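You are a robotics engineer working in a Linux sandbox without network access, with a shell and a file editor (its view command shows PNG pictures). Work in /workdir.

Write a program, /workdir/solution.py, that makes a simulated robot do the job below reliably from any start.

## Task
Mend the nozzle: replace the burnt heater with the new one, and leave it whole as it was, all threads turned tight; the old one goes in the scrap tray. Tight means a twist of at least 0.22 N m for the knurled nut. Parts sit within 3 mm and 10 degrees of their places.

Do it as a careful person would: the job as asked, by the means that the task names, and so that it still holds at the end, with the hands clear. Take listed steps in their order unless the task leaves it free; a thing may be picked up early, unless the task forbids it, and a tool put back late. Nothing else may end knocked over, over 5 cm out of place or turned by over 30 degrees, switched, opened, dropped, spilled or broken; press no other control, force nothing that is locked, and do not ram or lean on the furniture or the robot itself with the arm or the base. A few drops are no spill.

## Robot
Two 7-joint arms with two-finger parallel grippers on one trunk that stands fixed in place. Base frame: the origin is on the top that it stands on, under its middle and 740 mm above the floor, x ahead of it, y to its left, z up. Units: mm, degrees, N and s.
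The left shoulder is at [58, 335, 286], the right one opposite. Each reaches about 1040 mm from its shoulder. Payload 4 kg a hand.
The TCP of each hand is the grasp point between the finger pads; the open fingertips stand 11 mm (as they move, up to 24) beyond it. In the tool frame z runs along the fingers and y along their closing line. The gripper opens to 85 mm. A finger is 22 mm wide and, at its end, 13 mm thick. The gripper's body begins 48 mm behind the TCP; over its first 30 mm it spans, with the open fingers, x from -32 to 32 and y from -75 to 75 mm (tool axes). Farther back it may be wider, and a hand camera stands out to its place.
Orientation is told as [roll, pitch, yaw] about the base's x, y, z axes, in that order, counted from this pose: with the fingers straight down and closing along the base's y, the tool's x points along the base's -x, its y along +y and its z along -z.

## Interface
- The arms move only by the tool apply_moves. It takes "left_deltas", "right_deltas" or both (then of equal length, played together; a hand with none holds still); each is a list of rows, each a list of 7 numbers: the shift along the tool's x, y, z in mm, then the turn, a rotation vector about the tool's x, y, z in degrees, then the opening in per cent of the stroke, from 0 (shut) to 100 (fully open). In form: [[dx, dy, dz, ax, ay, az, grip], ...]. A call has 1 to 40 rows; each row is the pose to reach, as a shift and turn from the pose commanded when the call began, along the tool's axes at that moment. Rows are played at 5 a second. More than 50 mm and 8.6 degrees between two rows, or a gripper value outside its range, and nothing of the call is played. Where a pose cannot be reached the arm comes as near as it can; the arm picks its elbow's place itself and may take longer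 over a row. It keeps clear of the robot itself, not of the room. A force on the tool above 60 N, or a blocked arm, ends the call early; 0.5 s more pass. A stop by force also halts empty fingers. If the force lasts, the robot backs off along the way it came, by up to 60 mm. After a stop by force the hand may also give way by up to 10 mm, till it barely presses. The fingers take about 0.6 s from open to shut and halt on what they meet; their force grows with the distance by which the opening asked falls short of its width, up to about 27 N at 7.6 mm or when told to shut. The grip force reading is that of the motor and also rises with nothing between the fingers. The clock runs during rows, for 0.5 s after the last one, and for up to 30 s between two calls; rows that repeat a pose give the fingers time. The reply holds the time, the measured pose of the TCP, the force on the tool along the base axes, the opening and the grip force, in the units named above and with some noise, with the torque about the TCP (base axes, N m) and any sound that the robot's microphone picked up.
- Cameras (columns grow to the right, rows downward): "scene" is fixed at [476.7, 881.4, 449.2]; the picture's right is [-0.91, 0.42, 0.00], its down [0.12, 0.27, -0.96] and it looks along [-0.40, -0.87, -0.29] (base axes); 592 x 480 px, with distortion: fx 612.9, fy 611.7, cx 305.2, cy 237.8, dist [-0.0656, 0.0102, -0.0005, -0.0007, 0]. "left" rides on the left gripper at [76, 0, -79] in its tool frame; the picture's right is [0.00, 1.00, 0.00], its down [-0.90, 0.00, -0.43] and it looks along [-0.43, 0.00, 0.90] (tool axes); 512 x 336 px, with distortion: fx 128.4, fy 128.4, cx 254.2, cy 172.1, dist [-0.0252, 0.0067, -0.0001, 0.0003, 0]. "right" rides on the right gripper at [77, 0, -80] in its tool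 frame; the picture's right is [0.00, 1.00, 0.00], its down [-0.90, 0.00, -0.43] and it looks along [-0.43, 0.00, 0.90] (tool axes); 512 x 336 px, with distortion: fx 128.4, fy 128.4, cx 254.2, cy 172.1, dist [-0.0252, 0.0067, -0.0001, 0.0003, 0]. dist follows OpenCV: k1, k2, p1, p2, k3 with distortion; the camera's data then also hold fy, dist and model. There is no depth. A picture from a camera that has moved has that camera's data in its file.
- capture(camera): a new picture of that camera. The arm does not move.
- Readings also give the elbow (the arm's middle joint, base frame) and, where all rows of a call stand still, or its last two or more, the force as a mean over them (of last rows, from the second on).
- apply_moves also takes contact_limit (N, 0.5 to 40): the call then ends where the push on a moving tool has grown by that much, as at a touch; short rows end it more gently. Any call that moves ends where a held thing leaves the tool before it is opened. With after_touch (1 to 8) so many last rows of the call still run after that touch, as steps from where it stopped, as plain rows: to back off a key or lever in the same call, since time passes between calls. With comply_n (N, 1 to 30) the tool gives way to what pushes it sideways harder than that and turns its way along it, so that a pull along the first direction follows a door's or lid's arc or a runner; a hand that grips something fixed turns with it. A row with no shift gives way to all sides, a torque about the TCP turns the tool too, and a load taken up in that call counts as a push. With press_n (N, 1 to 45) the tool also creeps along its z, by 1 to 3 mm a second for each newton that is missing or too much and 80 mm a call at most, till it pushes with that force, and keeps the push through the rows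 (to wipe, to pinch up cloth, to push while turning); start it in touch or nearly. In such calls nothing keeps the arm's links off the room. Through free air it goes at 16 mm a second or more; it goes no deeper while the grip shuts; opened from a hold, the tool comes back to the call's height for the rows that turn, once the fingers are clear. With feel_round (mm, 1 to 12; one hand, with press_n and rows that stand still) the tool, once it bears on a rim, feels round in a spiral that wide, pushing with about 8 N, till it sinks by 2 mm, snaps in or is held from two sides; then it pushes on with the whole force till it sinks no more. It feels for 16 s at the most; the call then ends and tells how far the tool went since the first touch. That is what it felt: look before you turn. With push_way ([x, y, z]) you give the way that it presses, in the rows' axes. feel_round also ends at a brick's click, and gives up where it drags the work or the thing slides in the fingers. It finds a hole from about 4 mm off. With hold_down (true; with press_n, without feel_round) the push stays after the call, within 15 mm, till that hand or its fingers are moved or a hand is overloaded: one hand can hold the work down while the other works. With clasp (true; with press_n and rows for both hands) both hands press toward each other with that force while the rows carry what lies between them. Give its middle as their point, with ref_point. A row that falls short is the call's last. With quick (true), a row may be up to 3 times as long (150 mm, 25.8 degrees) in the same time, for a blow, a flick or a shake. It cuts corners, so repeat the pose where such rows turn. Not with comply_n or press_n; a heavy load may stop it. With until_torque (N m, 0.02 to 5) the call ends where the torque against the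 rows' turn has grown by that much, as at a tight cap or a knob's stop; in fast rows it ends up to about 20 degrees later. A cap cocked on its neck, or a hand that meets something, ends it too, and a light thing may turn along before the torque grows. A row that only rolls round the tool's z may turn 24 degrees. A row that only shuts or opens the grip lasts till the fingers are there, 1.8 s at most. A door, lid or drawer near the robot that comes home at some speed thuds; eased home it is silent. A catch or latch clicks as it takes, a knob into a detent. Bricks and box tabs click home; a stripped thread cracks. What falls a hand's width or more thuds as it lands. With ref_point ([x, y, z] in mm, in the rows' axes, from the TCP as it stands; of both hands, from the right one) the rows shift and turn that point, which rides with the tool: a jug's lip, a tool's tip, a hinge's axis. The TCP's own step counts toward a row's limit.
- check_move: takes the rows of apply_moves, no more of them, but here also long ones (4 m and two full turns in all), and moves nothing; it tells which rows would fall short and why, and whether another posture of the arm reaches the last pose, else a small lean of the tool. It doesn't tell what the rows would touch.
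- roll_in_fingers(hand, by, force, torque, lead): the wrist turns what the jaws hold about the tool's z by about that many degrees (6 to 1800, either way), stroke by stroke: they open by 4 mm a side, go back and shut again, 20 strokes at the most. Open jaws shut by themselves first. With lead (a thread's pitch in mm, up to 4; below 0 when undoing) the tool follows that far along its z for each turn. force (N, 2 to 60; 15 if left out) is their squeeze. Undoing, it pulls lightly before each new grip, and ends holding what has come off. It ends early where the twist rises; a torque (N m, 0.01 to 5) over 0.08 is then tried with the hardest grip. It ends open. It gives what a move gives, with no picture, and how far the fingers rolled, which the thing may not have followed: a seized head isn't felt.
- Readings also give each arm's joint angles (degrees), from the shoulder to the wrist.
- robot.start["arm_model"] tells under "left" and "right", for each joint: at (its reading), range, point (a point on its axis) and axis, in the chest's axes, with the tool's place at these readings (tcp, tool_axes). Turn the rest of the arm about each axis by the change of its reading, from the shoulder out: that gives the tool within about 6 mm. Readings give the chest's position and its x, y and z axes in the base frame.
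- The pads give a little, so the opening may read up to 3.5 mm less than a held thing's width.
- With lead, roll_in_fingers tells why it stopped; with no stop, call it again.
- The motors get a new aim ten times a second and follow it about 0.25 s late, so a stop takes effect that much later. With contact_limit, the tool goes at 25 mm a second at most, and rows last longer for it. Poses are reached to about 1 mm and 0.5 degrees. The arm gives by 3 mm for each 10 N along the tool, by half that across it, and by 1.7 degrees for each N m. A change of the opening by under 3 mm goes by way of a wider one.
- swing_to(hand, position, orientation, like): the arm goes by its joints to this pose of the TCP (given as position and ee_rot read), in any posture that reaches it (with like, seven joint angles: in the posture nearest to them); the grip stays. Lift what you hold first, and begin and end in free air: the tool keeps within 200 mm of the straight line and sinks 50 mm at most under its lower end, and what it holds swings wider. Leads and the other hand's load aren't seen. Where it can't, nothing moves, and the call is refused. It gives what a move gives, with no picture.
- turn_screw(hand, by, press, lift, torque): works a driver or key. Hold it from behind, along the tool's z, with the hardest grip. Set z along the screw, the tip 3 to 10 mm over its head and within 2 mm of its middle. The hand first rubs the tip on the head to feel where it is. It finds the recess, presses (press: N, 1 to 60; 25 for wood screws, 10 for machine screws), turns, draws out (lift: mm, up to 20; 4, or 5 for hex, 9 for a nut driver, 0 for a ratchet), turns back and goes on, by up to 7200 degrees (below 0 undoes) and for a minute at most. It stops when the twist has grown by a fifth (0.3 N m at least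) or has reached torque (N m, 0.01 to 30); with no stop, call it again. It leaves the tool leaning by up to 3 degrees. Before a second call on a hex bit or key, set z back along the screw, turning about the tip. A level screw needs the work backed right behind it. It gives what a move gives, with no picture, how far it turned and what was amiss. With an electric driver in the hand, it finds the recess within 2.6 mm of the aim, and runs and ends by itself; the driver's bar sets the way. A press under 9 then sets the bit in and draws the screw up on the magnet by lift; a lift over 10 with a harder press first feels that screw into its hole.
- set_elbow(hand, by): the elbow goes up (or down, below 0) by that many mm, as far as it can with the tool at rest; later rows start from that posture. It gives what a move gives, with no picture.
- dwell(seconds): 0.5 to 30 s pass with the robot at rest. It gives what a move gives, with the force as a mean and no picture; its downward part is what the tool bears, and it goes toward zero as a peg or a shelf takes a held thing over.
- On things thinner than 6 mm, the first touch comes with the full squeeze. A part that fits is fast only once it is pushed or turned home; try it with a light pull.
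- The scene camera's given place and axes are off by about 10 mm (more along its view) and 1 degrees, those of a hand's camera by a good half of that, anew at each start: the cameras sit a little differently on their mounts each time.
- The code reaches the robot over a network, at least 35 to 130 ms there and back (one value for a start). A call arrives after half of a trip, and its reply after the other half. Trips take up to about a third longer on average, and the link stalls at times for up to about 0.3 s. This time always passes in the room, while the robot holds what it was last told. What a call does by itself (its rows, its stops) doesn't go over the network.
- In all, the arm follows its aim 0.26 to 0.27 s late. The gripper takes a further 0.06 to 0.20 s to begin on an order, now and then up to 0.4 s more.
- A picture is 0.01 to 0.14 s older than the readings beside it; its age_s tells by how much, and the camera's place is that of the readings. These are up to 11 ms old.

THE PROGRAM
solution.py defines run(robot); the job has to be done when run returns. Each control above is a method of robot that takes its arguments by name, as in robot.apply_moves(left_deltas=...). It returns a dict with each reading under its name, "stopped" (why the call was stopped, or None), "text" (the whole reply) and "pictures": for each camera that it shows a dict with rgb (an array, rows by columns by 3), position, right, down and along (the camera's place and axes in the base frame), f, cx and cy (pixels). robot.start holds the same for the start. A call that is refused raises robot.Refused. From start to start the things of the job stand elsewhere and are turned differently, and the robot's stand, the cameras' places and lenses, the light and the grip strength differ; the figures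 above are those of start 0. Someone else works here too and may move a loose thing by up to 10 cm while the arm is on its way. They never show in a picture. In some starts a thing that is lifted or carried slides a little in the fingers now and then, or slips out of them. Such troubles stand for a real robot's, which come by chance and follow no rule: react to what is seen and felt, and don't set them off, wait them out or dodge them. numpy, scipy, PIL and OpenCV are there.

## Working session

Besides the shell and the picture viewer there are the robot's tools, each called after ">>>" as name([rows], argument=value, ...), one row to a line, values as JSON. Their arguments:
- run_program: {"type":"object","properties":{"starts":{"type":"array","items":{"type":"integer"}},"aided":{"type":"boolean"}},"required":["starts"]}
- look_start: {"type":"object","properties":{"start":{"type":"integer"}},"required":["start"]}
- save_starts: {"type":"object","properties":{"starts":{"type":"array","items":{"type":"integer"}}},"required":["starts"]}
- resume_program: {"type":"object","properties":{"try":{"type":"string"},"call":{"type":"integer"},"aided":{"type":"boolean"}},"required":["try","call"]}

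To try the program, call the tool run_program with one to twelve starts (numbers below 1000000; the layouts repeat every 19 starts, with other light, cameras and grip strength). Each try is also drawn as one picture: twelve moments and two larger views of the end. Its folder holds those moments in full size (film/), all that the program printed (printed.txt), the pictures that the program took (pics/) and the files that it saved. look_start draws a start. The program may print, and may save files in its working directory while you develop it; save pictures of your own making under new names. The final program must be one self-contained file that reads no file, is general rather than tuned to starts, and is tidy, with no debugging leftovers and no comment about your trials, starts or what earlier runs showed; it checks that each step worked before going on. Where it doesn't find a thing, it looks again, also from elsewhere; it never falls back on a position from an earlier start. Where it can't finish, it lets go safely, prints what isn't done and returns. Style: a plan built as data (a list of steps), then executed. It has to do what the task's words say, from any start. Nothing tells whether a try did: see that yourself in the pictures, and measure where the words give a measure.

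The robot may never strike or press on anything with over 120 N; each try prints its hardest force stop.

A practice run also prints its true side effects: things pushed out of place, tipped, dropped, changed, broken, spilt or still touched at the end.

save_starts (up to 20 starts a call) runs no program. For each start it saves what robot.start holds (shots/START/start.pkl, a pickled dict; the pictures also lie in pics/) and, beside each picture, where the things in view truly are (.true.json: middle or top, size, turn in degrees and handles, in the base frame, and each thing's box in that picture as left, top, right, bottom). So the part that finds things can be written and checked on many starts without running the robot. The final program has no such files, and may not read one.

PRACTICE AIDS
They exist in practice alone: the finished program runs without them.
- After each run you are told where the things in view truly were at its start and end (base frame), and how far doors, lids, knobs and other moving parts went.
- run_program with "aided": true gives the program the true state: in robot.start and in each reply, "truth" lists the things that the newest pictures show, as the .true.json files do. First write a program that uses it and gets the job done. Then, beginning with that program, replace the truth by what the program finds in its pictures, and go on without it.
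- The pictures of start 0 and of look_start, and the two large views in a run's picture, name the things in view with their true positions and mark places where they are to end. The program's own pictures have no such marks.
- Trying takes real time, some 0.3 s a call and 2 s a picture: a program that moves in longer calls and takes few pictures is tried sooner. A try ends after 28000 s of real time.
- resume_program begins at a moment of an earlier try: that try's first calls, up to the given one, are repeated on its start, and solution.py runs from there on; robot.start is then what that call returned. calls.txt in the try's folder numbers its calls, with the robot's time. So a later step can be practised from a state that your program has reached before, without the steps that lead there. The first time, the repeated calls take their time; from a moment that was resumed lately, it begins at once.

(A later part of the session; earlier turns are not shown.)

```bash
cd /workdir && cat src/d_arm.py src/f_eyes.py
```

```text
# ---------------------------------------------------------------- moving one arm

SWING_HEIGHT = 400.0
NO_ROUTE, FELL_SHORT = 'there is no clear way', 'the arm fell short'


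def rows_between(start, end):
    """How many rows of a travel lie between poses given as polar numbers (see Arm.polar)."""
    out, around, up, turn, tilt = (end - start).T
    arc = np.maximum(start[..., 0], end[..., 0]) * np.radians(around)
    return np.maximum(np.sqrt(out ** 2 + up ** 2 + arc ** 2) / 30, np.hypot(around + turn, tilt) / 7.5)


class Arm:
    """One arm: its readings, its commanded pose, the part it holds and that part's pose in the tool frame."""

    def __init__(self, robot, name, readings):
        self.robot, self.name, self.readings = robot, name, readings
        x, y, _ = robot.start['arm_model'][name]['point'][0]
        self.shoulder = np.array([x, y, 0.0]) + robot.start['chest position']
        self.side = np.sign(y)
        self.aim = self.pose
        self.opening = STROKE
        self.part = self.hold = None

    def reading(self, what):
        return np.array(self.readings[f'{self.name}_{what}'], float)

    @property
    def pose(self):
        pose = at(*self.reading('position'))
        pose[:3, :3] = Rotation.from_euler('xyz', self.reading('ee_rot'), degrees=True).as_matrix()
        return pose @ FINGERS_DOWN

    @property
    def width(self):
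        return float(self.reading('grip_width'))

    @property
    def load(self):
        return [self.part.balls(self.hold)] if self.part else []

    @property
    def clear_width(self):
        """The opening for looking round."""
        return self.width if self.part else 65.0

    @property
    def wound_up(self):
        """Whether the wrist is bent backwards or the upper arm rolled over; a swing brings them round again."""
        joints = self.reading('joint angles')
        return joints[5] < 0 or abs(joints[2]) > 110

    def grips(self, part):
        if part.fallen:
            return self.width > 0.55 * min(2 * part.radius, part.height)
        return -5 < self.width - 2 * part.radius < 2.5

    def rest_pose(self):
        return tool_pose(-30, self.side * 670, 450, 180 + self.side * 90)

    def high_poses(self):
        """Poses high over the bench, from its middle round to the arm's rest."""
        return [tool_pose(330, self.side * 100, SWING_HEIGHT, 180 - self.side * 10),
                tool_pose(330, self.side * 450, SWING_HEIGHT, 180 + self.side * 10), self.rest_pose()]

    def rows(self, poses, openings):
        percent = np.clip(np.broadcast_to(openings, len(poses)) / STROKE * 100, 0, 100)
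        rows, turn = [], np.zeros(3)
        for pose, grip in zip(poses, percent):
            shift, short = np.split(step_between(self.aim, pose), 2)
            turn = min(short, short - 360 * unit(short), key=lambda way: norm(way - turn))
            rows.append(np.r_[shift, turn, grip].tolist())
        return {f'{self.name}_deltas': rows}

    def play(self, poses, openings=None, **options):
        """Run through the poses, one row each. Returns why the robot stopped early, or None."""
        openings = np.broadcast_to(self.opening if openings is None else openings, len(poses))
        for first in range(0, len(poses), 40):
            batch, grips = poses[first:first + 40], openings[first:first + 40]
            reply = self.robot.apply_moves(**self.rows(batch, grips), **options)
            self.readings.update(reply)
            stopped = reply['stopped']
            miss = step_between(batch[-1], self.pose)
            if not stopped and (norm(miss[:3]) > 5 or norm(miss[3:]) > 4):
                stopped = FELL_SHORT
            if stopped:
                self.aim = self.aim_after_stop(batch, stopped)
                return stopped
            self.aim, self.opening = batch[-1], float(grips[-1])
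        return None

    def aim_after_stop(self, poses, why):
        if "row's line" not in why:
            return self.pose
        ends = np.concatenate([[self.aim], poses])
        start, leg = place_of(ends[:-1]), np.diff(place_of(ends), axis=0)
        share = np.clip(dot(place_of(self.pose) - start, leg) / np.maximum(dot(leg, leg), 1e-9), 0, 1)
        row = np.argmin(norm(start + share[:, None] * leg - place_of(self.pose)))
        return ends[row] @ twist(step_between(ends[row], ends[row + 1]) * share[row])

    def line(self, goal, mm=30.0, degrees=8.0):
        step = step_between(self.aim, goal)
        count = int(np.ceil(max(norm(step[:3]) / mm, norm(step[3:]) / degrees, 1)))
        return [self.aim @ twist(step * k / count) for k in range(1, count + 1)]

    def go(self, goal, mm=30.0, **options):
        """Straight move. Returns why the robot stopped early, or None."""
        return self.play(self.line(goal, mm), **options)

    def touch_down(self, goal):
        """Go down to a pose, and a little beyond, till something touches. Returns how far above the pose that is."""
        start = self.aim[2, 3] - goal[2, 3]
        heights = np.r_[np.arange(start - 2, 9, -5.0), np.arange(min(start - 1, 8), -15, -2.0)]
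        if self.play(at(z=heights) @ goal, contact_limit=5) == FELL_SHORT:
            raise Trouble(f'the {self.name} arm cannot go down there')
        return self.pose[2, 3] - goal[2, 3]

    def press(self, poses, **options):
        """Run through the poses while pushing down lightly. Returns why the robot stopped early, or None."""
        self.readings.update(self.robot.apply_moves(**self.rows(poses, self.opening), press_n=5, **options))
        self.aim = self.pose
        return self.readings['stopped']

    def set_opening(self, width):
        self.play([self.aim] * 3, width)

    def let_go(self, width, retreat):
        self.part = None
        self.play([self.aim] * 3 + self.line(retreat, 15), width)

    def can_follow(self, poses, opening, depth):
        """Whether the robot finds room for itself along the poses, and straight down from the last by a depth."""
        poses = [*poses[::-1][::len(poses) // 36 + 1][::-1], *raised(poses[-1], -depth * np.array([0.3, 0.6, 1]))]
        return 'fall short' not in self.robot.check_move(**self.rows(poses, opening))['text']

    def swing(self, goal):
        """Go by the joints to a pose, elbow up. Returns whether the arm got there."""
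        angles = Rotation.from_matrix((goal @ FINGERS_DOWN)[:3, :3]).as_euler('xyz', degrees=True)
        try:
            reply = self.robot.swing_to(hand=self.name, position=place_of(goal).tolist(), orientation=angles.tolist(),
                                        like=posture(self.shoulder, goal)[0].tolist())
        except self.robot.Refused:
            return False
        self.readings.update(reply)
        arrived = not reply['stopped'] and norm(place_of(self.pose) - place_of(goal)) < 8
        self.aim = goal if arrived else self.pose
        return arrived

    def room(self, poses, width, solids, load=()):
        """Margin at each tool pose: clearance beyond the least allowed, or room in the joints."""
        joints, elbow, wrist = posture(self.shoulder, poses)
        hand = np.vstack([hand_balls(width), *load])
        points = carry(poses, hand[:, :3])
        high = hand[:, 2] < -55
        bench = np.min(points[..., high, 2] - hand[high, 3], -1)
        share = np.linspace(0, 1, 7)[:, None]
        forearm = wrist[..., None, :] + share * (elbow - wrist)[..., None, :]
        upper_arm = elbow[..., None, :] + 0.7 * share * (self.shoulder - elbow)[..., None, :]
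        points = np.concatenate([points, forearm], -2)
        gaps = distance_to(solids, points) - np.r_[hand[:, 3], np.full(7, 48)]
        others = [solid for solid in solids if norm((place_of(solid.pose) - self.shoulder)[:2]) > 40]
        clearance = np.minimum(np.min(gaps, -1), np.min(distance_to(others, upper_arm), -1) - 56)
        return np.minimum(np.minimum(clearance, bench - 8), 2 * joint_room(joints))

    def polar(self, pose):
        """A tool pose as seen from the shoulder: distance, bearing, height, turn of the wrist and tilt."""
        x, y, z, yaw, tilt = tool_numbers(pose) - np.r_[self.shoulder[:2], 0, 0, 0]
        bearing = np.degrees(np.arctan2(y, x))
        return np.array([np.hypot(x, y), bearing, z, wrap(yaw - bearing - 180), tilt])

    def path(self, corners, step=1.0):
        """Tool poses along the legs between corners given as polar numbers, so many rows apart."""
        numbers = []
        for start, end in zip(corners, corners[1:]):
            count = int(np.ceil(rows_between(start, end) / step))
            numbers += [start + (end - start) * k / count for k in range(1, count + 1)]
        distance, bearing, z, turn, tilt = np.transpose(numbers or corners[-1:])
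        x, y = self.shoulder[:2, None] + distance * [np.cos(np.radians(bearing)), np.sin(np.radians(bearing))]
        return tool_pose(x, y, z, bearing + 180 + turn, tilt)

    def routes(self, goal, width, solids):
        """Clear paths to a pose: plain ones over the top first, then those that a random search finds."""
        ends, load = np.array([self.aim, goal]), self.load
        room_at_ends = self.room(ends, width, solids, load)
        start, end = self.polar(self.aim), self.polar(goal)

        def clear(*corners):
            poses = self.path(corners, 0.4)
            away = norm(place_of(poses[:, None] - ends))
            needed = np.minimum(np.min(np.minimum(room_at_ends - 1.5, 8) + 0.08 * away, -1), 18)
            return np.all(self.room(poses, width, solids, load) >= needed)

        def shortened(corners):
            skip = next(k for k in range(len(corners) - 1, 0, -1) if k == 1 or clear(corners[0], corners[k]))
            return corners[:1] + (shortened(corners[skip:]) if skip < len(corners) - 1 else corners[-1:])

        for level in min(start[2], end[2]) + np.array([0, 12, 35, 70, 110, 160, 220]):
            leave, reach = (np.r_[e[:2], max(e[2], level), e[3:]] for e in (start, end))
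            upright = [np.r_[leave[:4], 0], np.r_[reach[:4], 0]]
            for between in [[], upright][:1 + (abs(start[4]) + abs(end[4]) > 5)]:
                if clear(start, leave, *between, reach, end):
                    yield self.path([start, leave, *between, reach, end])
        chance = np.random.default_rng(0)
        low, high = np.minimum(start, end) - (100, 20, 0, 60, 10), np.maximum(start, end) + (100, 20, 200, 60, 10)
        trees = [[start]], [[end]]
        for k in range(1500):
            own, other = trees[k % 2], trees[1 - k % 2]
            target = chance.uniform(low, high)
            branch = own[np.argmin(rows_between(np.array([b[-1] for b in own]), target))]
            tip = branch[-1] + (target - branch[-1]) * min(1, chance.uniform(1, 6) / rows_between(branch[-1], target))
            if clear(branch[-1], tip):
                own.append(branch + [tip])
                twig = other[np.argmin(rows_between(np.array([b[-1] for b in other]), tip))]
                if clear(tip, twig[-1]):
                    yield self.path(shortened((own[-1] + twig[::-1])[::1 - 2 * (k % 2)]))
                    trees = [[start]], [[end]]

    def travel(self, goal, solids, opening, depth=0.0):
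        """Go on a clear path to a pose from which the arm can go down by a depth; empty fingers take the opening.

        Returns why it did not get there, or None.
        """
        width, opening = (self.width, self.opening) if self.part else (max(self.width, opening), opening)
        for poses in islice(self.routes(goal, width, solids), 6):
            if self.can_follow(poses, opening, depth):
                why = self.play(np.concatenate([poses[:-1], [goal, goal]]), opening)
                sunk = posture(self.shoulder, goal)[1][2] - self.reading('elbow')[2]
                if not why and sunk > 60:
                    self.readings.update(self.robot.set_elbow(hand=self.name, by=sunk))
                if np.abs(step_between(self.aim, self.pose)).max() > 2:
                    self.aim = self.pose
                return why
        return NO_ROUTE


# ---------------------------------------------------------------- seeing the things

MOUNT_DOUBT = (4.5, 4.5, 4.5, 0.45, 0.45, 0.45)
TUBE_STEP = 1.45


def best_tube(guard, views, solids, frames, reach):
    """The grade and spot where the views look most like the guard lying along the x of one of the frames."""
    along, across, guesses = np.arange(-reach, reach, TUBE_STEP), np.arange(-reach, reach, 3 + reach / 80), []
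    for frame in frames:
        middles = carry(frame, [(x, y, guard.radius) for y in across[::2] for x in along[::8]])
        total, weight, free = 0.0, 0.1, distance_to(solids, middles) > 18
        for view in views:
            eye, grades = place_of(view.frame), guard_marks(tube_darkness(view, frame, guard.radius, along, across))
            seen = view.pixels(carry(np.linalg.inv(view.frame), middles))[2] & free
            seen[seen] = in_sight(eye, middles[seen] + 20 * UP, solids + view.blockers)
            share = cv2.resize((seen * 200 / norm(middles - eye)).reshape(len(across[::2]), -1), grades.shape[::-1]) ** 2
            total, weight = total + share * grades, weight + share
        grades = total / weight * (np.abs(along) < reach - 35)
        y, x = np.unravel_index(np.argmax(grades), grades.shape)
        guesses.append((grades[y, x], frame @ at(along[x], across[y])))
    return max(guesses, key=lambda guess: guess[0])


def guard_marks(dark):
    """Grade each place on a tube's lines as the guard's middle: two rows of holes in a plain wall, ends and flanks."""
    def edge(step):
        return np.abs(step) / (np.abs(step) + 0.3)

    def line(z):
        return np.roll(dark[:, :12], round((30 - z) / TUBE_STEP), -1)

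    def thirds(z):
        return line(z).reshape(len(dark), 3, 4, -1).mean(2)

    holes = np.min([thirds(z) - np.maximum(thirds(z - 5.8), thirds(z + 5.8)) for z in HOLE_ROWS], 0)
    foot, slot, wall, top = (np.sort(edge(line(z + 3) - line(z - 3)), 1) for z in (1, 23, 41, 59))
    ends = top.mean(1) + foot.mean(1) + 2 * (top - slot)[:, :5].mean(1)
    flanks = uniform_filter1d(edge(dark[:, 12:14] - dark[:, 14:]), 31)
    outline = ramp(ends, 0.1, 1.5) * ramp(flanks.sum(1) + flanks.min(1), 0.1, 1.2)
    return np.sqrt(ramp(np.median(holes, 1), 0, 0.16) * outline) * ramp(wall.mean(1), 0.4, 0.2)


class Eyes:
    """The cameras, how they are mounted, and the views taken since anything last moved."""

    def __init__(self, robot, bench):
        self.robot, self.bench = robot, bench
        self.mounts, self.views = {}, []

    def look(self, camera):
        blockers = []
        for arm in self.bench.arms:
            blockers += arm_solids(arm.shoulder, arm.reading('elbow'), arm.pose)
            blockers += (finger_solids if arm.name == camera else hand_solids)(arm.pose, arm.width)
        picture = self.robot.capture(camera=camera)['pictures'][camera]
        self.views = self.views[-13:] + [View(camera, picture, self.mounts.get(camera, np.eye(4)), blockers)]

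    def look_afresh(self, camera):
        self.views = []
        self.look(camera)

    def calibrate(self, camera, thing, doubt, needed):
        """Find how a camera is mounted from its views of a thing. Returns the thing's pose, refined within the doubt."""
        views = [view for view in self.views if view.camera == camera]
        solids = self.bench.solids(thing)
        pose, mount = fit(thing.model, thing.pose, views, solids, doubt, thing.pose, MOUNT_DOUBT)
        if rating(thing.model, pose, views, solids, mount) < needed:
            return None
        for view in views:
            view.frame = view.frame @ mount
        if not thing.fallen:
            self.mounts[camera] = self.mounts.get(camera, np.eye(4)) @ mount
        return pose

    def measure_nozzle(self, camera):
        """Find where exactly the nozzle stands and which way its fork points."""
        post = self.bench.things['nozzle']
        pose = self.calibrate(camera, post, (6, 6, 0, 0, 0, 3), 1.5 * post.clarity)
        if pose is None:
            raise Trouble('the pictures of the nozzle do not agree')
        views = [view for view in self.views if view.camera == camera]
        post.pose = max(pose, pose @ at(yaw=180), key=lambda way: self.plate_shown(way, views))

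    def plate_shown(self, pose, views):
        """How well the blue in the views agrees with the parts of the plate that the nozzle's fork leaves in sight."""
        points = carry(pose, [(x, y, PLATE[2]) for x in range(-45, 46, 5) for y in range(-55, 56, 5)])
        hiding, total = placed(self.bench.things['nozzle'].model.hiding, pose), 0.0
        for view in views:
            blue = sample(view.maps['blue'], view.pixels(carry(np.linalg.inv(view.frame), points[None])))
            total += np.sum((blue - 0.5) * in_sight(place_of(view.frame), points, hiding + view.blockers))
        return total

    def nearest_views(self, pose):
        return sorted(self.views, key=lambda view: norm(place_of(view.frame - pose)))[:4]

    def with_plug(self, part, *poses):
        """That one of a heater's poses, turned about its axis, where the views show its plug, and whether surely."""
        views, solids = self.nearest_views(poses[0]), self.bench.solids(part)
        poses = np.concatenate([pose @ at(yaw=np.arange(0, 360, 5)) for pose in poses])
        tips = place_of(poses @ at(37, 0, 11))
        poses, tips = poses[tips[:, 2] > 3], tips[tips[:, 2] > 3]
        evidence = np.array([sum(match(part.plug_face(pose), pose[None], view, solids, 1.5, 0.8)[:, 0] for view in views)
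                             for pose in poses]) @ (1, -0.2)
        best = np.argmax(evidence)
        pose, _ = fit(part.plug_face(poses[best]), poses[best], views, solids, (0, 0, 0, 0, 0, 2.5), poses[best])
        return pose, evidence[best] > evidence[norm(tips - tips[best]) > 20].max(initial=0) + 2

    def lying_guard(self, guard, around):
        """The rating and pose of the likeliest place round a point where the guard lies on its side."""
        solids = self.bench.solids(guard)
        _, spot = best_tube(guard, self.views[-2:], solids, at(*around[:2], 0, np.arange(0, 360, 12)), 230)
        spot[2, 3] = self.bench.floor(place_of(spot))
        views = self.nearest_views(spot)
        grade, spot = best_tube(guard, views, solids, spot @ at(yaw=np.arange(-24, 25, 4)), 60)
        return 1.2 * grade, fit(guard.model, guard.lying(spot), views, solids, (1, 4, 0, 0, 0, 2), spot)[0]

    def turned_right(self, part, pose):
        """A pose found for a part, with its top and its plug the right way round, and whether there is no doubt."""
        last = at() if part.pose is None else part.pose
        if pose[2, 2] > 0.5:
            pose = at(*place_of(pose), yaw_of(last))
        elif part.key == 'slot':
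            return pose, True
        ways = [pose, part.end_over_end(pose)]
        ways = [way for way in ways if dot(way[:3, 2], last[:3, 2]) > 0.7 and not part.tumbled] or ways
        return self.with_plug(part, *ways) if part.key == 'plug' else (ways[0], True)

    def on_post(self, part):
        """The rating and pose of a part if it has dropped over the post."""
        solids = self.bench.solids(part)
        poses = at(*place_of(self.bench.post)[:2], np.arange(part.seat, POST_TOP - 10, 1.5), yaw_of(self.bench.post))
        pose = poses[np.argmax(sum(match(part.model, poses, view, solids, 1.5, 0.5)[0] for view in self.views))]
        return rating(part.model, pose, self.views, solids), pose

    def locate(self, thing, around, insist):
        """Search the views for a lost thing, most of all round a point, and set its pose if they tell it.

        With insist, the likeliest way round will do for a part. Returns where a part was glimpsed, or None.
        """
        bench, last, solids = self.bench, thing.pose, self.bench.solids()
        region = (bench.centre, 650) if last is None else (place_of(last), 330, around)
        grade, pose = find(thing.model, thing.stances, self.views, solids, bench.floor, *region)
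        if not isinstance(thing, Part):
            thing.pose, thing.lost = (pose, False) if grade > thing.clarity else (last, True)
            return None
        if thing.key == 'slot':
            grade, pose = max((grade, pose), self.lying_guard(thing, around), key=lambda guess: guess[0])
        place = 'bench' if pose is None or not bench.in_tray(thing, pose) else 'tray'
        if last is not None and bench.by_post(place_of(last), 25):
            grade_on_post, pose_on_post = self.on_post(thing)
            if grade_on_post > max(grade - 0.1, thing.clarity):
                grade, pose, place, thing.tumbled = grade_on_post, pose_on_post, 'post', False
        if grade < thing.clarity:
            return None
        pose, sure = self.turned_right(thing, pose)
        if insist or (sure and sum(norm(place_of(view.frame - pose)) < 300 for view in self.views) > 1):
            thing.pose, thing.place, thing.lost = pose, place, False
            bench.ground.append(thing.middle(pose))
            thing.seated = place == 'post' and not thing.key and pose[2, 3] < thing.seat + 13
            thing.tumbled &= bool(distance_to(solids, thing.middle(pose) * (1, 1, 0)) < thing.radius + 5)
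        return thing.middle(pose)

    def confirm(self, thing):
        """Correct a thing's pose by the newest views. Returns whether they show it about there."""
        camera, needed = self.views[-1].camera, 0.22 if thing.fallen else thing.clarity
        if camera not in self.mounts:
            return self.calibrate(camera, thing, np.zeros(6), needed) is not None
        solids, turnable = self.bench.solids(thing), thing is self.bench.tray or thing.fallen
        doubt = (3.5, 3.5, 0, 0, 0, 5 * turnable)
        pose, _ = fit(thing.model, thing.pose, self.views, solids, doubt, at(*thing.middle(thing.pose)))
        if rating(thing.model, pose, self.views, solids) < needed:
            return False
        thing.pose = pose
        return True

    def check_hold(self, arm):
        """See how a part sits in the fingers, and correct the arm's hold if it has slid."""
        self.look_afresh(arm.name)
        part, tool = arm.part, arm.pose
        pads = tool @ at(z=fingertip(arm.width) - 8)
        expected = tool @ arm.hold
        pose, _ = fit(part.model, expected, self.views, [], (1.5, 0, 5, 0, 2.5, 0), pads)
        before, after = (rating(part.model, way, self.views, []) for way in (expected, pose))
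        if after > max(1.2 * before, part.clarity):
            arm.hold = np.linalg.inv(tool) @ pose
```

```bash
cd /workdir && cat src/a_geom.py src/b_vision.py
```

```text
"""Mend the nozzle: swap its burnt heater for the new one and put it together again.

Lengths are in mm, angles in degrees, and poses are 4 x 4 matrices in the robot's base frame.
"""
from collections import namedtuple
from itertools import islice, product

import cv2
import numpy as np
from scipy.ndimage import uniform_filter1d
from scipy.spatial.transform import Rotation


class Trouble(Exception):
    """A step did not work out."""


# ---------------------------------------------------------------- geometry

UP = np.array([0, 0, 1.0])


def spin(axis, degrees):
    """Rotation about 'x', 'y' or 'z' as a pose; an array of angles gives an array of poses."""
    angle = np.radians(degrees)
    i, j = {'x': (1, 2), 'y': (2, 0), 'z': (0, 1)}[axis]
    pose = np.tile(np.eye(4), np.shape(angle) + (1, 1))
    pose[..., i, i] = pose[..., j, j] = np.cos(angle)
    pose[..., j, i] = np.sin(angle)
    pose[..., i, j] = -np.sin(angle)
    return pose


def at(x=0.0, y=0.0, z=0.0, yaw=0.0):
    """Upright pose at a point; arrays give an array of poses."""
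    x, y, z, yaw = np.broadcast_arrays(x, y, z, yaw)
    pose = spin('z', yaw)
    pose[..., :3, 3] = np.stack([x, y, z], -1)
    return pose


def twist(step):
    """Pose from a shift and a rotation vector; rows of them give an array of poses."""
    step = np.asarray(step, float)
    pose = at(*step.T[:3])
    pose[..., :3, :3] = Rotation.from_rotvec(step[..., 3:], degrees=True).as_matrix()
    return pose


def step_between(start, end):
    """Shift and rotation vector that lead from one pose to another, in the first one's axes."""
    relative = np.linalg.inv(start) @ end
    return np.r_[relative[:3, 3], Rotation.from_matrix(relative[:3, :3]).as_rotvec(degrees=True)]


def carry(pose, points):
    """Points given in a pose's frame, in the base frame."""
    return np.asarray(points, float) @ np.swapaxes(pose[..., :3, :3], -1, -2) + pose[..., None, :3, 3]


def place_of(pose):
    return pose[..., :3, 3]


def yaw_of(pose):
    """Heading of a pose, taken from its y axis so that a tilt about that axis leaves it alone."""
    return np.degrees(np.arctan2(-pose[..., 0, 1], pose[..., 1, 1]))


def raised(pose, height):
    return at(z=height) @ pose


def wrap(degrees):
    return (degrees + 180.0) % 360.0 - 180.0


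def norm(vectors):
    return np.sqrt(dot(vectors, vectors))


def unit(vectors):
    return vectors / np.maximum(norm(vectors), 1e-9)[..., None]


def dot(a, b):
    return np.einsum('...i,...i->...', a, b)


def tool_pose(x, y, z, yaw, tilt=0.0):
    """Tool pointing down, its camera looking towards yaw; tilt leans the wrist that way."""
    return at(x, y, z, yaw) @ spin('y', tilt + 180.0)


def tool_numbers(pose):
    """The inverse of tool_pose."""
    level = spin('z', -yaw_of(pose)) @ pose
    return np.r_[place_of(pose), yaw_of(pose), np.degrees(np.arctan2(-level[0, 2], -level[2, 2]))]


Solid = namedtuple('Solid', 'pose half radius')


def block(pose, low, high):
    low, high = np.array(low, float), np.array(high, float)
    return Solid(pose @ at(*(low + high) / 2), (high - low) / 2, 0.0)


def drum(pose, radius, bottom, top):
    return Solid(pose @ at(z=(bottom + top) / 2), np.array([0, 0, (top - bottom) / 2]), radius)


def rod(start, end, radius):
    start, end = np.array(start, float), np.array(end, float)
    x, y, z = end - start
    pose = at(*start, np.degrees(np.arctan2(y, x))) @ spin('y', np.degrees(np.arctan2(np.hypot(x, y), z)))
    return drum(pose, radius, 0, norm(end - start))


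def placed(solids, pose):
    return [solid._replace(pose=pose @ solid.pose) for solid in solids]


def distance_to(solids, points):
    """Distance from each point to the nearest solid, negative inside."""
    def corner(a, b):
        return np.sqrt(np.maximum(a, 0) ** 2 + np.maximum(b, 0) ** 2) + np.minimum(np.maximum(a, b), 0)

    poses, half, radius = (np.array(column, np.float32) for column in zip(*solids))
    frames = np.linalg.inv(poses)
    flat = np.reshape(points, (-1, 3)).astype(np.float32).T
    x, y, z = (np.abs(frames[:, k, :3] @ flat + frames[:, k, 3:]) - half[:, k, None] for k in range(3))
    return corner(corner(x, y) - radius[:, None], z).min(0).reshape(np.shape(points)[:-1])


# ---------------------------------------------------------------- the robot's body

STROKE = 85.0
UPPER_ARM, FOREARM, HAND = 420.8, 314.3, 309.5
FINGERS_DOWN, CAMERA = spin('y', 180.0), at(76, 0, -79)
MAST = [drum(at(), 48, 0, 95), block(at(), (-112, -30, 90), (70, 30, 116)),
        rod((0, 0, 110), (-190, 0, 1000), 19)]


def fingertip(width):
    """How far the fingertips stand beyond the TCP at this opening."""
    return 57.15 * np.sqrt(1 - (width / 114.3 - 0.103) ** 2) - 32.85


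def hand_balls(width):
    """Balls (x, y, z, radius) in the tool frame that cover the hand at this opening."""
    tip, half = fingertip(width), width / 2
    finger = [(-5, half + 6, tip - 7, 8), (5, half + 6, tip - 7, 8), (0, half + 6, tip - 20, 13),
              (0, half + 9, tip - 35, 15), (0, half + 16, tip - 52, 19), (0, 57, -64, 29), (52, 22, -168, 26)]
    body = [(0, 0, -z, 43) for z in (88, 125, 165, 205, 245, 280)]
    cameras = [(80, -14, -90, 22), (80, 14, -90, 22), (55, 0, -108, 14), (-38, 0, -100, 25)]
    return np.array(finger + [(x, -y, z, r) for x, y, z, r in finger] + body + cameras, float)


def posture(shoulder, poses, swivel=0.0):
    """Joint angles, elbows and wrists for tool poses, the elbow swung from upright by swivel."""
    side = np.sign(shoulder[1])
    wrist = place_of(poses) - HAND * poses[..., :3, 2]
    span = norm(wrist - shoulder)[..., None]
    out = (wrist - shoulder) / span
    up = unit(np.array([0, 0, 1.0]) - out[..., 2:] * out)
    up = np.cos(np.radians(swivel)) * up + np.sin(np.radians(swivel)) * np.cross(out, up)
    along = np.clip((UPPER_ARM ** 2 - FOREARM ** 2 + span ** 2) / (2 * span), -UPPER_ARM + 0.01, UPPER_ARM - 0.01)
    upper = along * out + np.sqrt(UPPER_ARM ** 2 - along ** 2) * up
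    lower = wrist - shoulder - upper

    def aim(frame, direction, prefer):
        """Roll and bend that point a frame's z along a direction, the roll within 90 degrees of prefer."""
        x, y, z = np.moveaxis(np.einsum('...ji,...j->...i', frame[..., :3, :3], direction), -1, 0)
        roll, bend = np.degrees(np.arctan2(y, x)), np.degrees(np.arctan2(np.hypot(x, y), z))
        flip = np.abs(wrap(roll - prefer)) > 90 if prefer is not None else False
        roll, bend = wrap(roll + 180 * flip), np.where(flip, -bend, bend)
        return frame @ spin('z', roll) @ spin('y', bend), roll, bend

    frame, q1, q2 = aim(np.eye(4), upper, np.degrees(np.arctan2(out[..., 1], out[..., 0])))
    frame, q3, q4 = aim(frame, lower, None)
    frame, q5, q6 = aim(frame, poses[..., :3, 2], 0.0)
    q7 = wrap(yaw_of(np.swapaxes(frame, -1, -2) @ poses) - 180)
    joints = np.stack([-side * q1, q2, side * q3, q4, side * q5, q6, side * q7], -1)
    return joints, shoulder + upper, wrist


def joint_room(joints):
    """Degrees left to the nearest joint's comfortable limit, or to where the elbow or the wrist would bend backwards."""
    limits = np.array([165, 100, 165, 143, 165, 112, 150])
    wrist_bend = joints[..., 5] * np.cos(np.radians(joints[..., 4]))
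    return np.min([np.min(limits - np.abs(joints), -1), joints[..., 3] - 20, wrist_bend - 8], 0)


def arm_solids(shoulder, elbow, tool):
    wrist = place_of(tool @ at(z=-HAND))
    joints = [drum(at(*point), radius, -radius, radius) for point, radius in ((elbow, 62), (wrist, 52))]
    return joints + [rod(shoulder, elbow, 52), rod(elbow, wrist, 48), drum(tool, 45, -HAND, -60)]


def finger_solids(tool, width):
    tip, half = fingertip(width), width / 2
    finger = [block(at(), (-13, half - 1, tip - 45), (13, half + 15, tip + 2)),
              block(at(), (-21, half + 3, -60), (21, half + 35, tip - 36))]
    return placed(finger + placed(finger, at(yaw=180)) + [block(at(), (-32, -70, -80), (32, 70, -48))], tool)


def hand_solids(tool, width):
    return [block(tool, (-62, -75, -185), (105, 75, -45)),
            block(tool, (-15, -width / 2 - 25, -50), (15, width / 2 + 25, fingertip(width)))]


def pedestal(shoulder):
    foot = at(*shoulder[:2])
    return [drum(foot, 47, 0, 230), block(foot, (-56, -26, 0), (0, 26, 135)), drum(foot, 56, 230, 330)]


# ---------------------------------------------------------------- pictures

def ramp(values, low, high):
    return np.clip((values - low) / (high - low), 0, 1)


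class View:
    """A picture, sorted by colour, with its camera's pose and what of the robot may block its sight."""

    def __init__(self, camera, picture, mount, blockers):
        self.camera, self.picture, self.blockers = camera, picture, blockers
        frame = at(*picture['position'])
        frame[:3, :3] = np.transpose([picture[axis] for axis in ('right', 'down', 'along')])
        self.frame = frame @ mount
        rgb = picture['rgb'].astype(np.float32)
        self.rgb = rgb / np.median(rgb[:len(rgb) // 2 + 20].reshape(-1, 3), 0).clip(20)
        red, green, blue = cv2.split(self.rgb)
        bright = self.rgb.max(-1)
        shades = {'blue': blue - np.maximum(red, green),
                  'red': red - np.maximum(green, blue) - np.maximum(green - blue, 0),
                  'yellow': np.minimum(red, green) - blue}
        self.maps = {name: ramp(shade / (bright + 0.15), 0.1, 0.3) for name, shade in shades.items()}
        self.maps['black'] = ramp(bright, 0.65, 0.4)
        self.maps['white'] = 2 * self.rgb.min(-1)
        self.maps['dark'] = -2 * np.log(self.rgb.mean(-1) + 0.05)

    def pixels(self, points):
        """Columns and rows of points given in the camera's frame, and which of them are in the picture."""
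        picture, depth = self.picture, np.maximum(points[..., 2], 1)
        k1, k2, p1, p2, k3 = (float(k) for k in picture['dist'])
        x, y = points[..., 0] / depth, points[..., 1] / depth
        r2 = np.minimum(x * x + y * y, 9)
        stretch = 1 + r2 * (k1 + r2 * (k2 + r2 * k3))
        u = float(picture['f']) * (x * stretch + 2 * p1 * x * y + p2 * (r2 + 2 * x * x)) + float(picture['cx'])
        v = float(picture['fy']) * (y * stretch + 2 * p2 * x * y + p1 * (r2 + 2 * y * y)) + float(picture['cy'])
        rows, columns = self.rgb.shape[:2]
        return u, v, (depth > 20) & (u > 1) & (u < columns - 2) & (v > 1) & (v < rows - 2)


def sample(image, pixels):
    u, v = (np.float32(along) for along in pixels[:2])
    return cv2.remap(image, u, v, cv2.INTER_LINEAR, borderMode=cv2.BORDER_REPLICATE)


def in_sight(eyes, points, solids):
    """Which points no solid hides from their eyes."""
    way = eyes - points
    steps = np.minimum.outer(np.r_[4:160:6, 160:700:18], norm(way) - 30)
    return np.min(distance_to(solids, points + steps[..., None] * unit(way)), 0) > -1.0


def blobs(views, colour, size, centre, reach):
    """Points at the centre's height where the views show a patch of a colour and size, the clearest first."""
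    steps = np.arange(-reach, reach + 1, 5.0)
    grid = centre + np.stack(np.broadcast_arrays(steps[:, None], steps, 0), -1)
    tint = 0.0
    for view in views:
        pixels = view.pixels(carry(np.linalg.inv(view.frame), grid))
        tint = tint + sample(view.maps[colour], pixels) * pixels[2]
    patch = cv2.GaussianBlur(tint, (0, 0), size / 8) - cv2.GaussianBlur(tint, (0, 0), size / 4)
    peaks = (patch == cv2.dilate(patch, np.ones((7, 7)))) & (patch > 0.02) & (norm(grid - centre) < reach)
    return grid[peaks][np.argsort(-patch[peaks])]


def tube_darkness(view, frame, radius, along, across):
    """What a view shows of a tube that lies along a frame's x, by place across, line on the tube and place along.

    Twelve lines lie on the near side of its wall, then two just inside its flanks and two just outside them.
    """
    _, y, z = place_of(np.linalg.inv(frame) @ view.frame) - radius * UP
    y, across = y - across[:, None], across[:, None]
    angles = np.arctan2(y, z) + np.arccos(radius / np.hypot(y, z)) * np.r_[np.linspace(-0.7, 0.7, 12), -1, 1, -1, 1]
    radii = radius + np.r_[np.zeros(12), -2, -2, 2, 2]
    section = np.stack([0 * angles, across + radii * np.sin(angles), radius + radii * np.cos(angles)], -1)
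    to_camera = np.linalg.inv(view.frame) @ frame
    points = np.float32(carry(to_camera, section.reshape(-1, 3)))[:, None] + np.float32(np.outer(along, to_camera[:3, 0]))
    return sample(view.maps['dark'], view.pixels(points)).reshape(len(across), 16, len(along))


# ---------------------------------------------------------------- matching shapes to pictures

Prism = namedtuple('Prism', 'pose rim normals height colour')
Model = namedtuple('Model', 'prisms hiding')


def round_prism(radius, bottom, top, colour, count=28):
    normals = spin('z', np.arange(count) * 360 / count)[:, :3, 0]
    return Prism(at(z=bottom), radius * normals, normals, top - bottom, colour)


def box_prism(low, high, colour, pose=np.eye(4), count=7):
    half, sides = np.subtract(high, low) / 2, spin('z', np.arange(0, 360, 90))[:, :3]
    rim = [(side[:, 0] + share * side[:, 1]) * half for side in sides for share in np.linspace(-0.8, 0.8, count)]
    return Prism(pose @ at(*(low + half)[:2], low[2]), np.array(rim), sides[..., 0].repeat(count, 0), 2 * half[2], colour)


def edges(prism, eyes):
    """For each eye: points on a prism's edges, unit steps outwards across the sight, and the edges' kinds.

    The kind is the number of faces seen at the edge: 0 for a hidden one, 1 on the outline and 2 inside it.
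    A prism without height is a shape on a surface, seen from above only.
    """
    eyes = eyes[:, None]
    side_seen = (dot(eyes - prism.rim, prism.normals) > 0).astype(int) * bool(prism.height)
    along = np.cross(UP, prism.normals)
    pieces = [(prism.rim + prism.height * UP, along, side_seen + (eyes[..., 2] > prism.height))]
    if prism.height:
        pieces.append((prism.rim, along, side_seen + (eyes[..., 2] < 0)))
    radius = norm(prism.rim)
    if np.ptp(radius) < 0.01 and prism.height > 20:
        distance = np.maximum(norm(eyes[..., :2]), radius[0])
        turn = np.arctan2(eyes[..., 1], eyes[..., 0]) + np.repeat([1, -1], 5) * np.arccos(radius[0] / distance)
        flanks = radius[0] * np.stack([np.cos(turn), np.sin(turn), 0 * turn], -1)
        pieces.append((flanks + np.tile(np.linspace(0.1, 0.9, 5), 2)[:, None] * prism.height * UP, UP,
                       (distance > radius[0] + 9) + np.zeros(10, int)))
    kinds = np.hstack([kind for *_, kind in pieces])
    points, along = (np.hstack([np.broadcast_to(piece[k], piece[2].shape + (3,)) for piece in pieces]) for k in (0, 1))
    across = unit(np.cross(points - eyes, along))
    return points, across * np.sign(dot(across, points - prism.height / 2 * UP))[..., None], kinds


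def match(model, poses, view, solids, scale=0.0, by_colour=0.0, mounts=np.eye(4)):
    """How well a model agrees with a view at each pose: the summed agreement of its edge points, and their weight.

    Each point compares the picture a step (scale, in mm) inside the edge with that a step outside,
    by plain contrast and, to the share by_colour, by the prism's colour. Solids hide points as for the first pose.
    """
    total = weight = np.zeros(len(poses))
    solids = solids + placed(model.hiding, poses[0]) + view.blockers
    for prism in model.prisms:
        to_camera = np.linalg.inv(view.frame @ mounts) @ poses @ prism.pose
        eyes = place_of(np.linalg.inv(to_camera))
        points, outward, kinds = edges(prism, eyes)
        if not kinds.any():
            continue
        step = outward * np.maximum(scale, 0.8 * to_camera[:, 2, 3] / view.picture['f'])[:, None, None]
        inner, outer = view.pixels(carry(to_camera, points - step)), view.pixels(carry(to_camera, points + step))
        first = poses[0] @ prism.pose
        weights = np.array([0, 1, 0.5 * (1 - by_colour)])[kinds] * outer[2]
        weights *= in_sight(carry(first, eyes[:1]), carry(first, points[0]), solids)
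        contrast = norm(sample(view.rgb, inner) - sample(view.rgb, outer))
        agreement = contrast / (contrast + 0.25)
        if prism.colour and by_colour:
            tint = sample(view.maps[prism.colour], inner) - sample(view.maps[prism.colour], outer)
            agreement += by_colour * (kinds == 1) * (np.clip(tint, -1, 1) - agreement)
        total, weight = total + np.sum(weights * agreement, -1), weight + np.sum(weights, -1)
    return np.array([total, weight])


def climb(score, spread, rounds, count):
    """Search for the best offsets by sampling ever more narrowly round the best ones so far.

    score(offsets, progress) rates the rows of offsets; the first row is the present guess.
    """
    chance, mean, cover = np.random.default_rng(0), np.zeros(len(spread)), np.diag(np.square(spread))
    weights = np.log((count // 4 + 1) / np.arange(1, count // 4 + 1))
    weights /= weights.sum()
    for progress in np.linspace(0, 1, rounds):
        steps = chance.multivariate_normal(0 * mean, cover, count // 2)
        steps = np.vstack([0 * mean, steps, -steps])
        best = steps[np.argsort(-score(mean + steps, progress))[:len(weights)]]
        mean, cover = mean + weights @ best, 0.3 * cover + 0.7 * (weights * best.T) @ best
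    return mean


def fit(model, pose, views, solids, doubt, about, mount_doubt=(0,) * 6):
    """Refine a pose, and the mount of the views' camera. Returns both.

    The doubts tell how far each may be off, as a shift and a turn: the pose in the frame given as about.
    """
    spread = np.r_[doubt, mount_doubt].astype(float)
    free = np.count_nonzero(spread)

    def moved(offsets):
        return about @ twist(offsets[..., :6]) @ np.linalg.inv(about) @ pose, twist(offsets[..., 6:])

    def score(offsets, progress):
        poses, mounts = moved(offsets)
        scale = 1.2 * max(*doubt[:3], *mount_doubt[:3]) * max(0, 1 - 2 * progress) ** 1.5
        by_colour = float(np.interp(progress, (0.3, 0.6), (0.8, 0)))
        agreement = sum(match(model, poses, view, solids, scale, by_colour, mounts)[0] for view in views)
        return agreement - 0.25 * np.sum(np.square(offsets / np.maximum(spread, 1e-3)), -1)

    return moved(climb(score, spread, 8 + 3 * free, 22 * free))


def rating(model, pose, views, solids, mount=np.eye(4)):
    """How clearly the views show a model at a pose, from 0 to 1; it counts for less when little is in sight."""
    total, weight = sum(match(model, pose[None], view, solids, 1.5, 0.5, mount) for view in views)[:, 0]
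    return total / (weight + 6)


def find(model, stances, views, solids, floor, origin, reach, comb_at=None):
    """Search within reach of an origin for a model that rests in one of the stances. Returns its rating and pose.

    It is tried at patches of its colour and, if a point comb_at is given, everywhere round that.
    floor tells the height of the ground at a point.
    """
    body = model.prisms[0]
    size, middles = norm(body.rim).mean(), place_of(stances @ body.pose @ at(z=body.height / 2))
    shifts = size / 4 * np.array([(x, y, 0) for x in (0, -1, 1, -2, 2) for y in (0, -1, 1, -2, 2)])

    def free(points):
        return [point for point in points if distance_to(solids, point + floor(point) * UP) > 0]

    hints = []
    if body.colour:
        hints += free(blobs(views, body.colour, size, np.r_[origin[:2], middles[0, 2]], reach)[:40])[:10]
    if comb_at is not None:
        grid = 1.25 * size * np.array([(x, y, 0) for x in range(-9, 10) for y in range(-9, 10)])
        hints += free(np.r_[comb_at[:2], middles[0, 2]] + grid[norm(grid) < 160])
    guesses, recent = [], views if comb_at is None else views[-3:]
    for hint in hints:
        poses = np.concatenate(at(*(hint + shifts[:, None] - middles).T[:2], floor(hint)) @ stances[:, None])
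        totals = sum(match(model, poses, view, solids, size / 5, 0.8)[0] for view in recent)
        guesses.append((totals.max(), poses[np.argmax(totals)]))
    found = [(0.0, None)]
    for _, pose in sorted(guesses, key=lambda guess: -guess[0])[:3]:
        middle = at(*place_of(pose @ body.pose @ at(z=body.height / 2)))
        pose, _ = fit(model, pose, views, solids, (size / 6, size / 6, 0, 0, 0, 7 * (len(stances) > 1)), middle)
        found.append((rating(model, pose, views, solids), pose))
    return max(found, key=lambda guess: guess[0])
```

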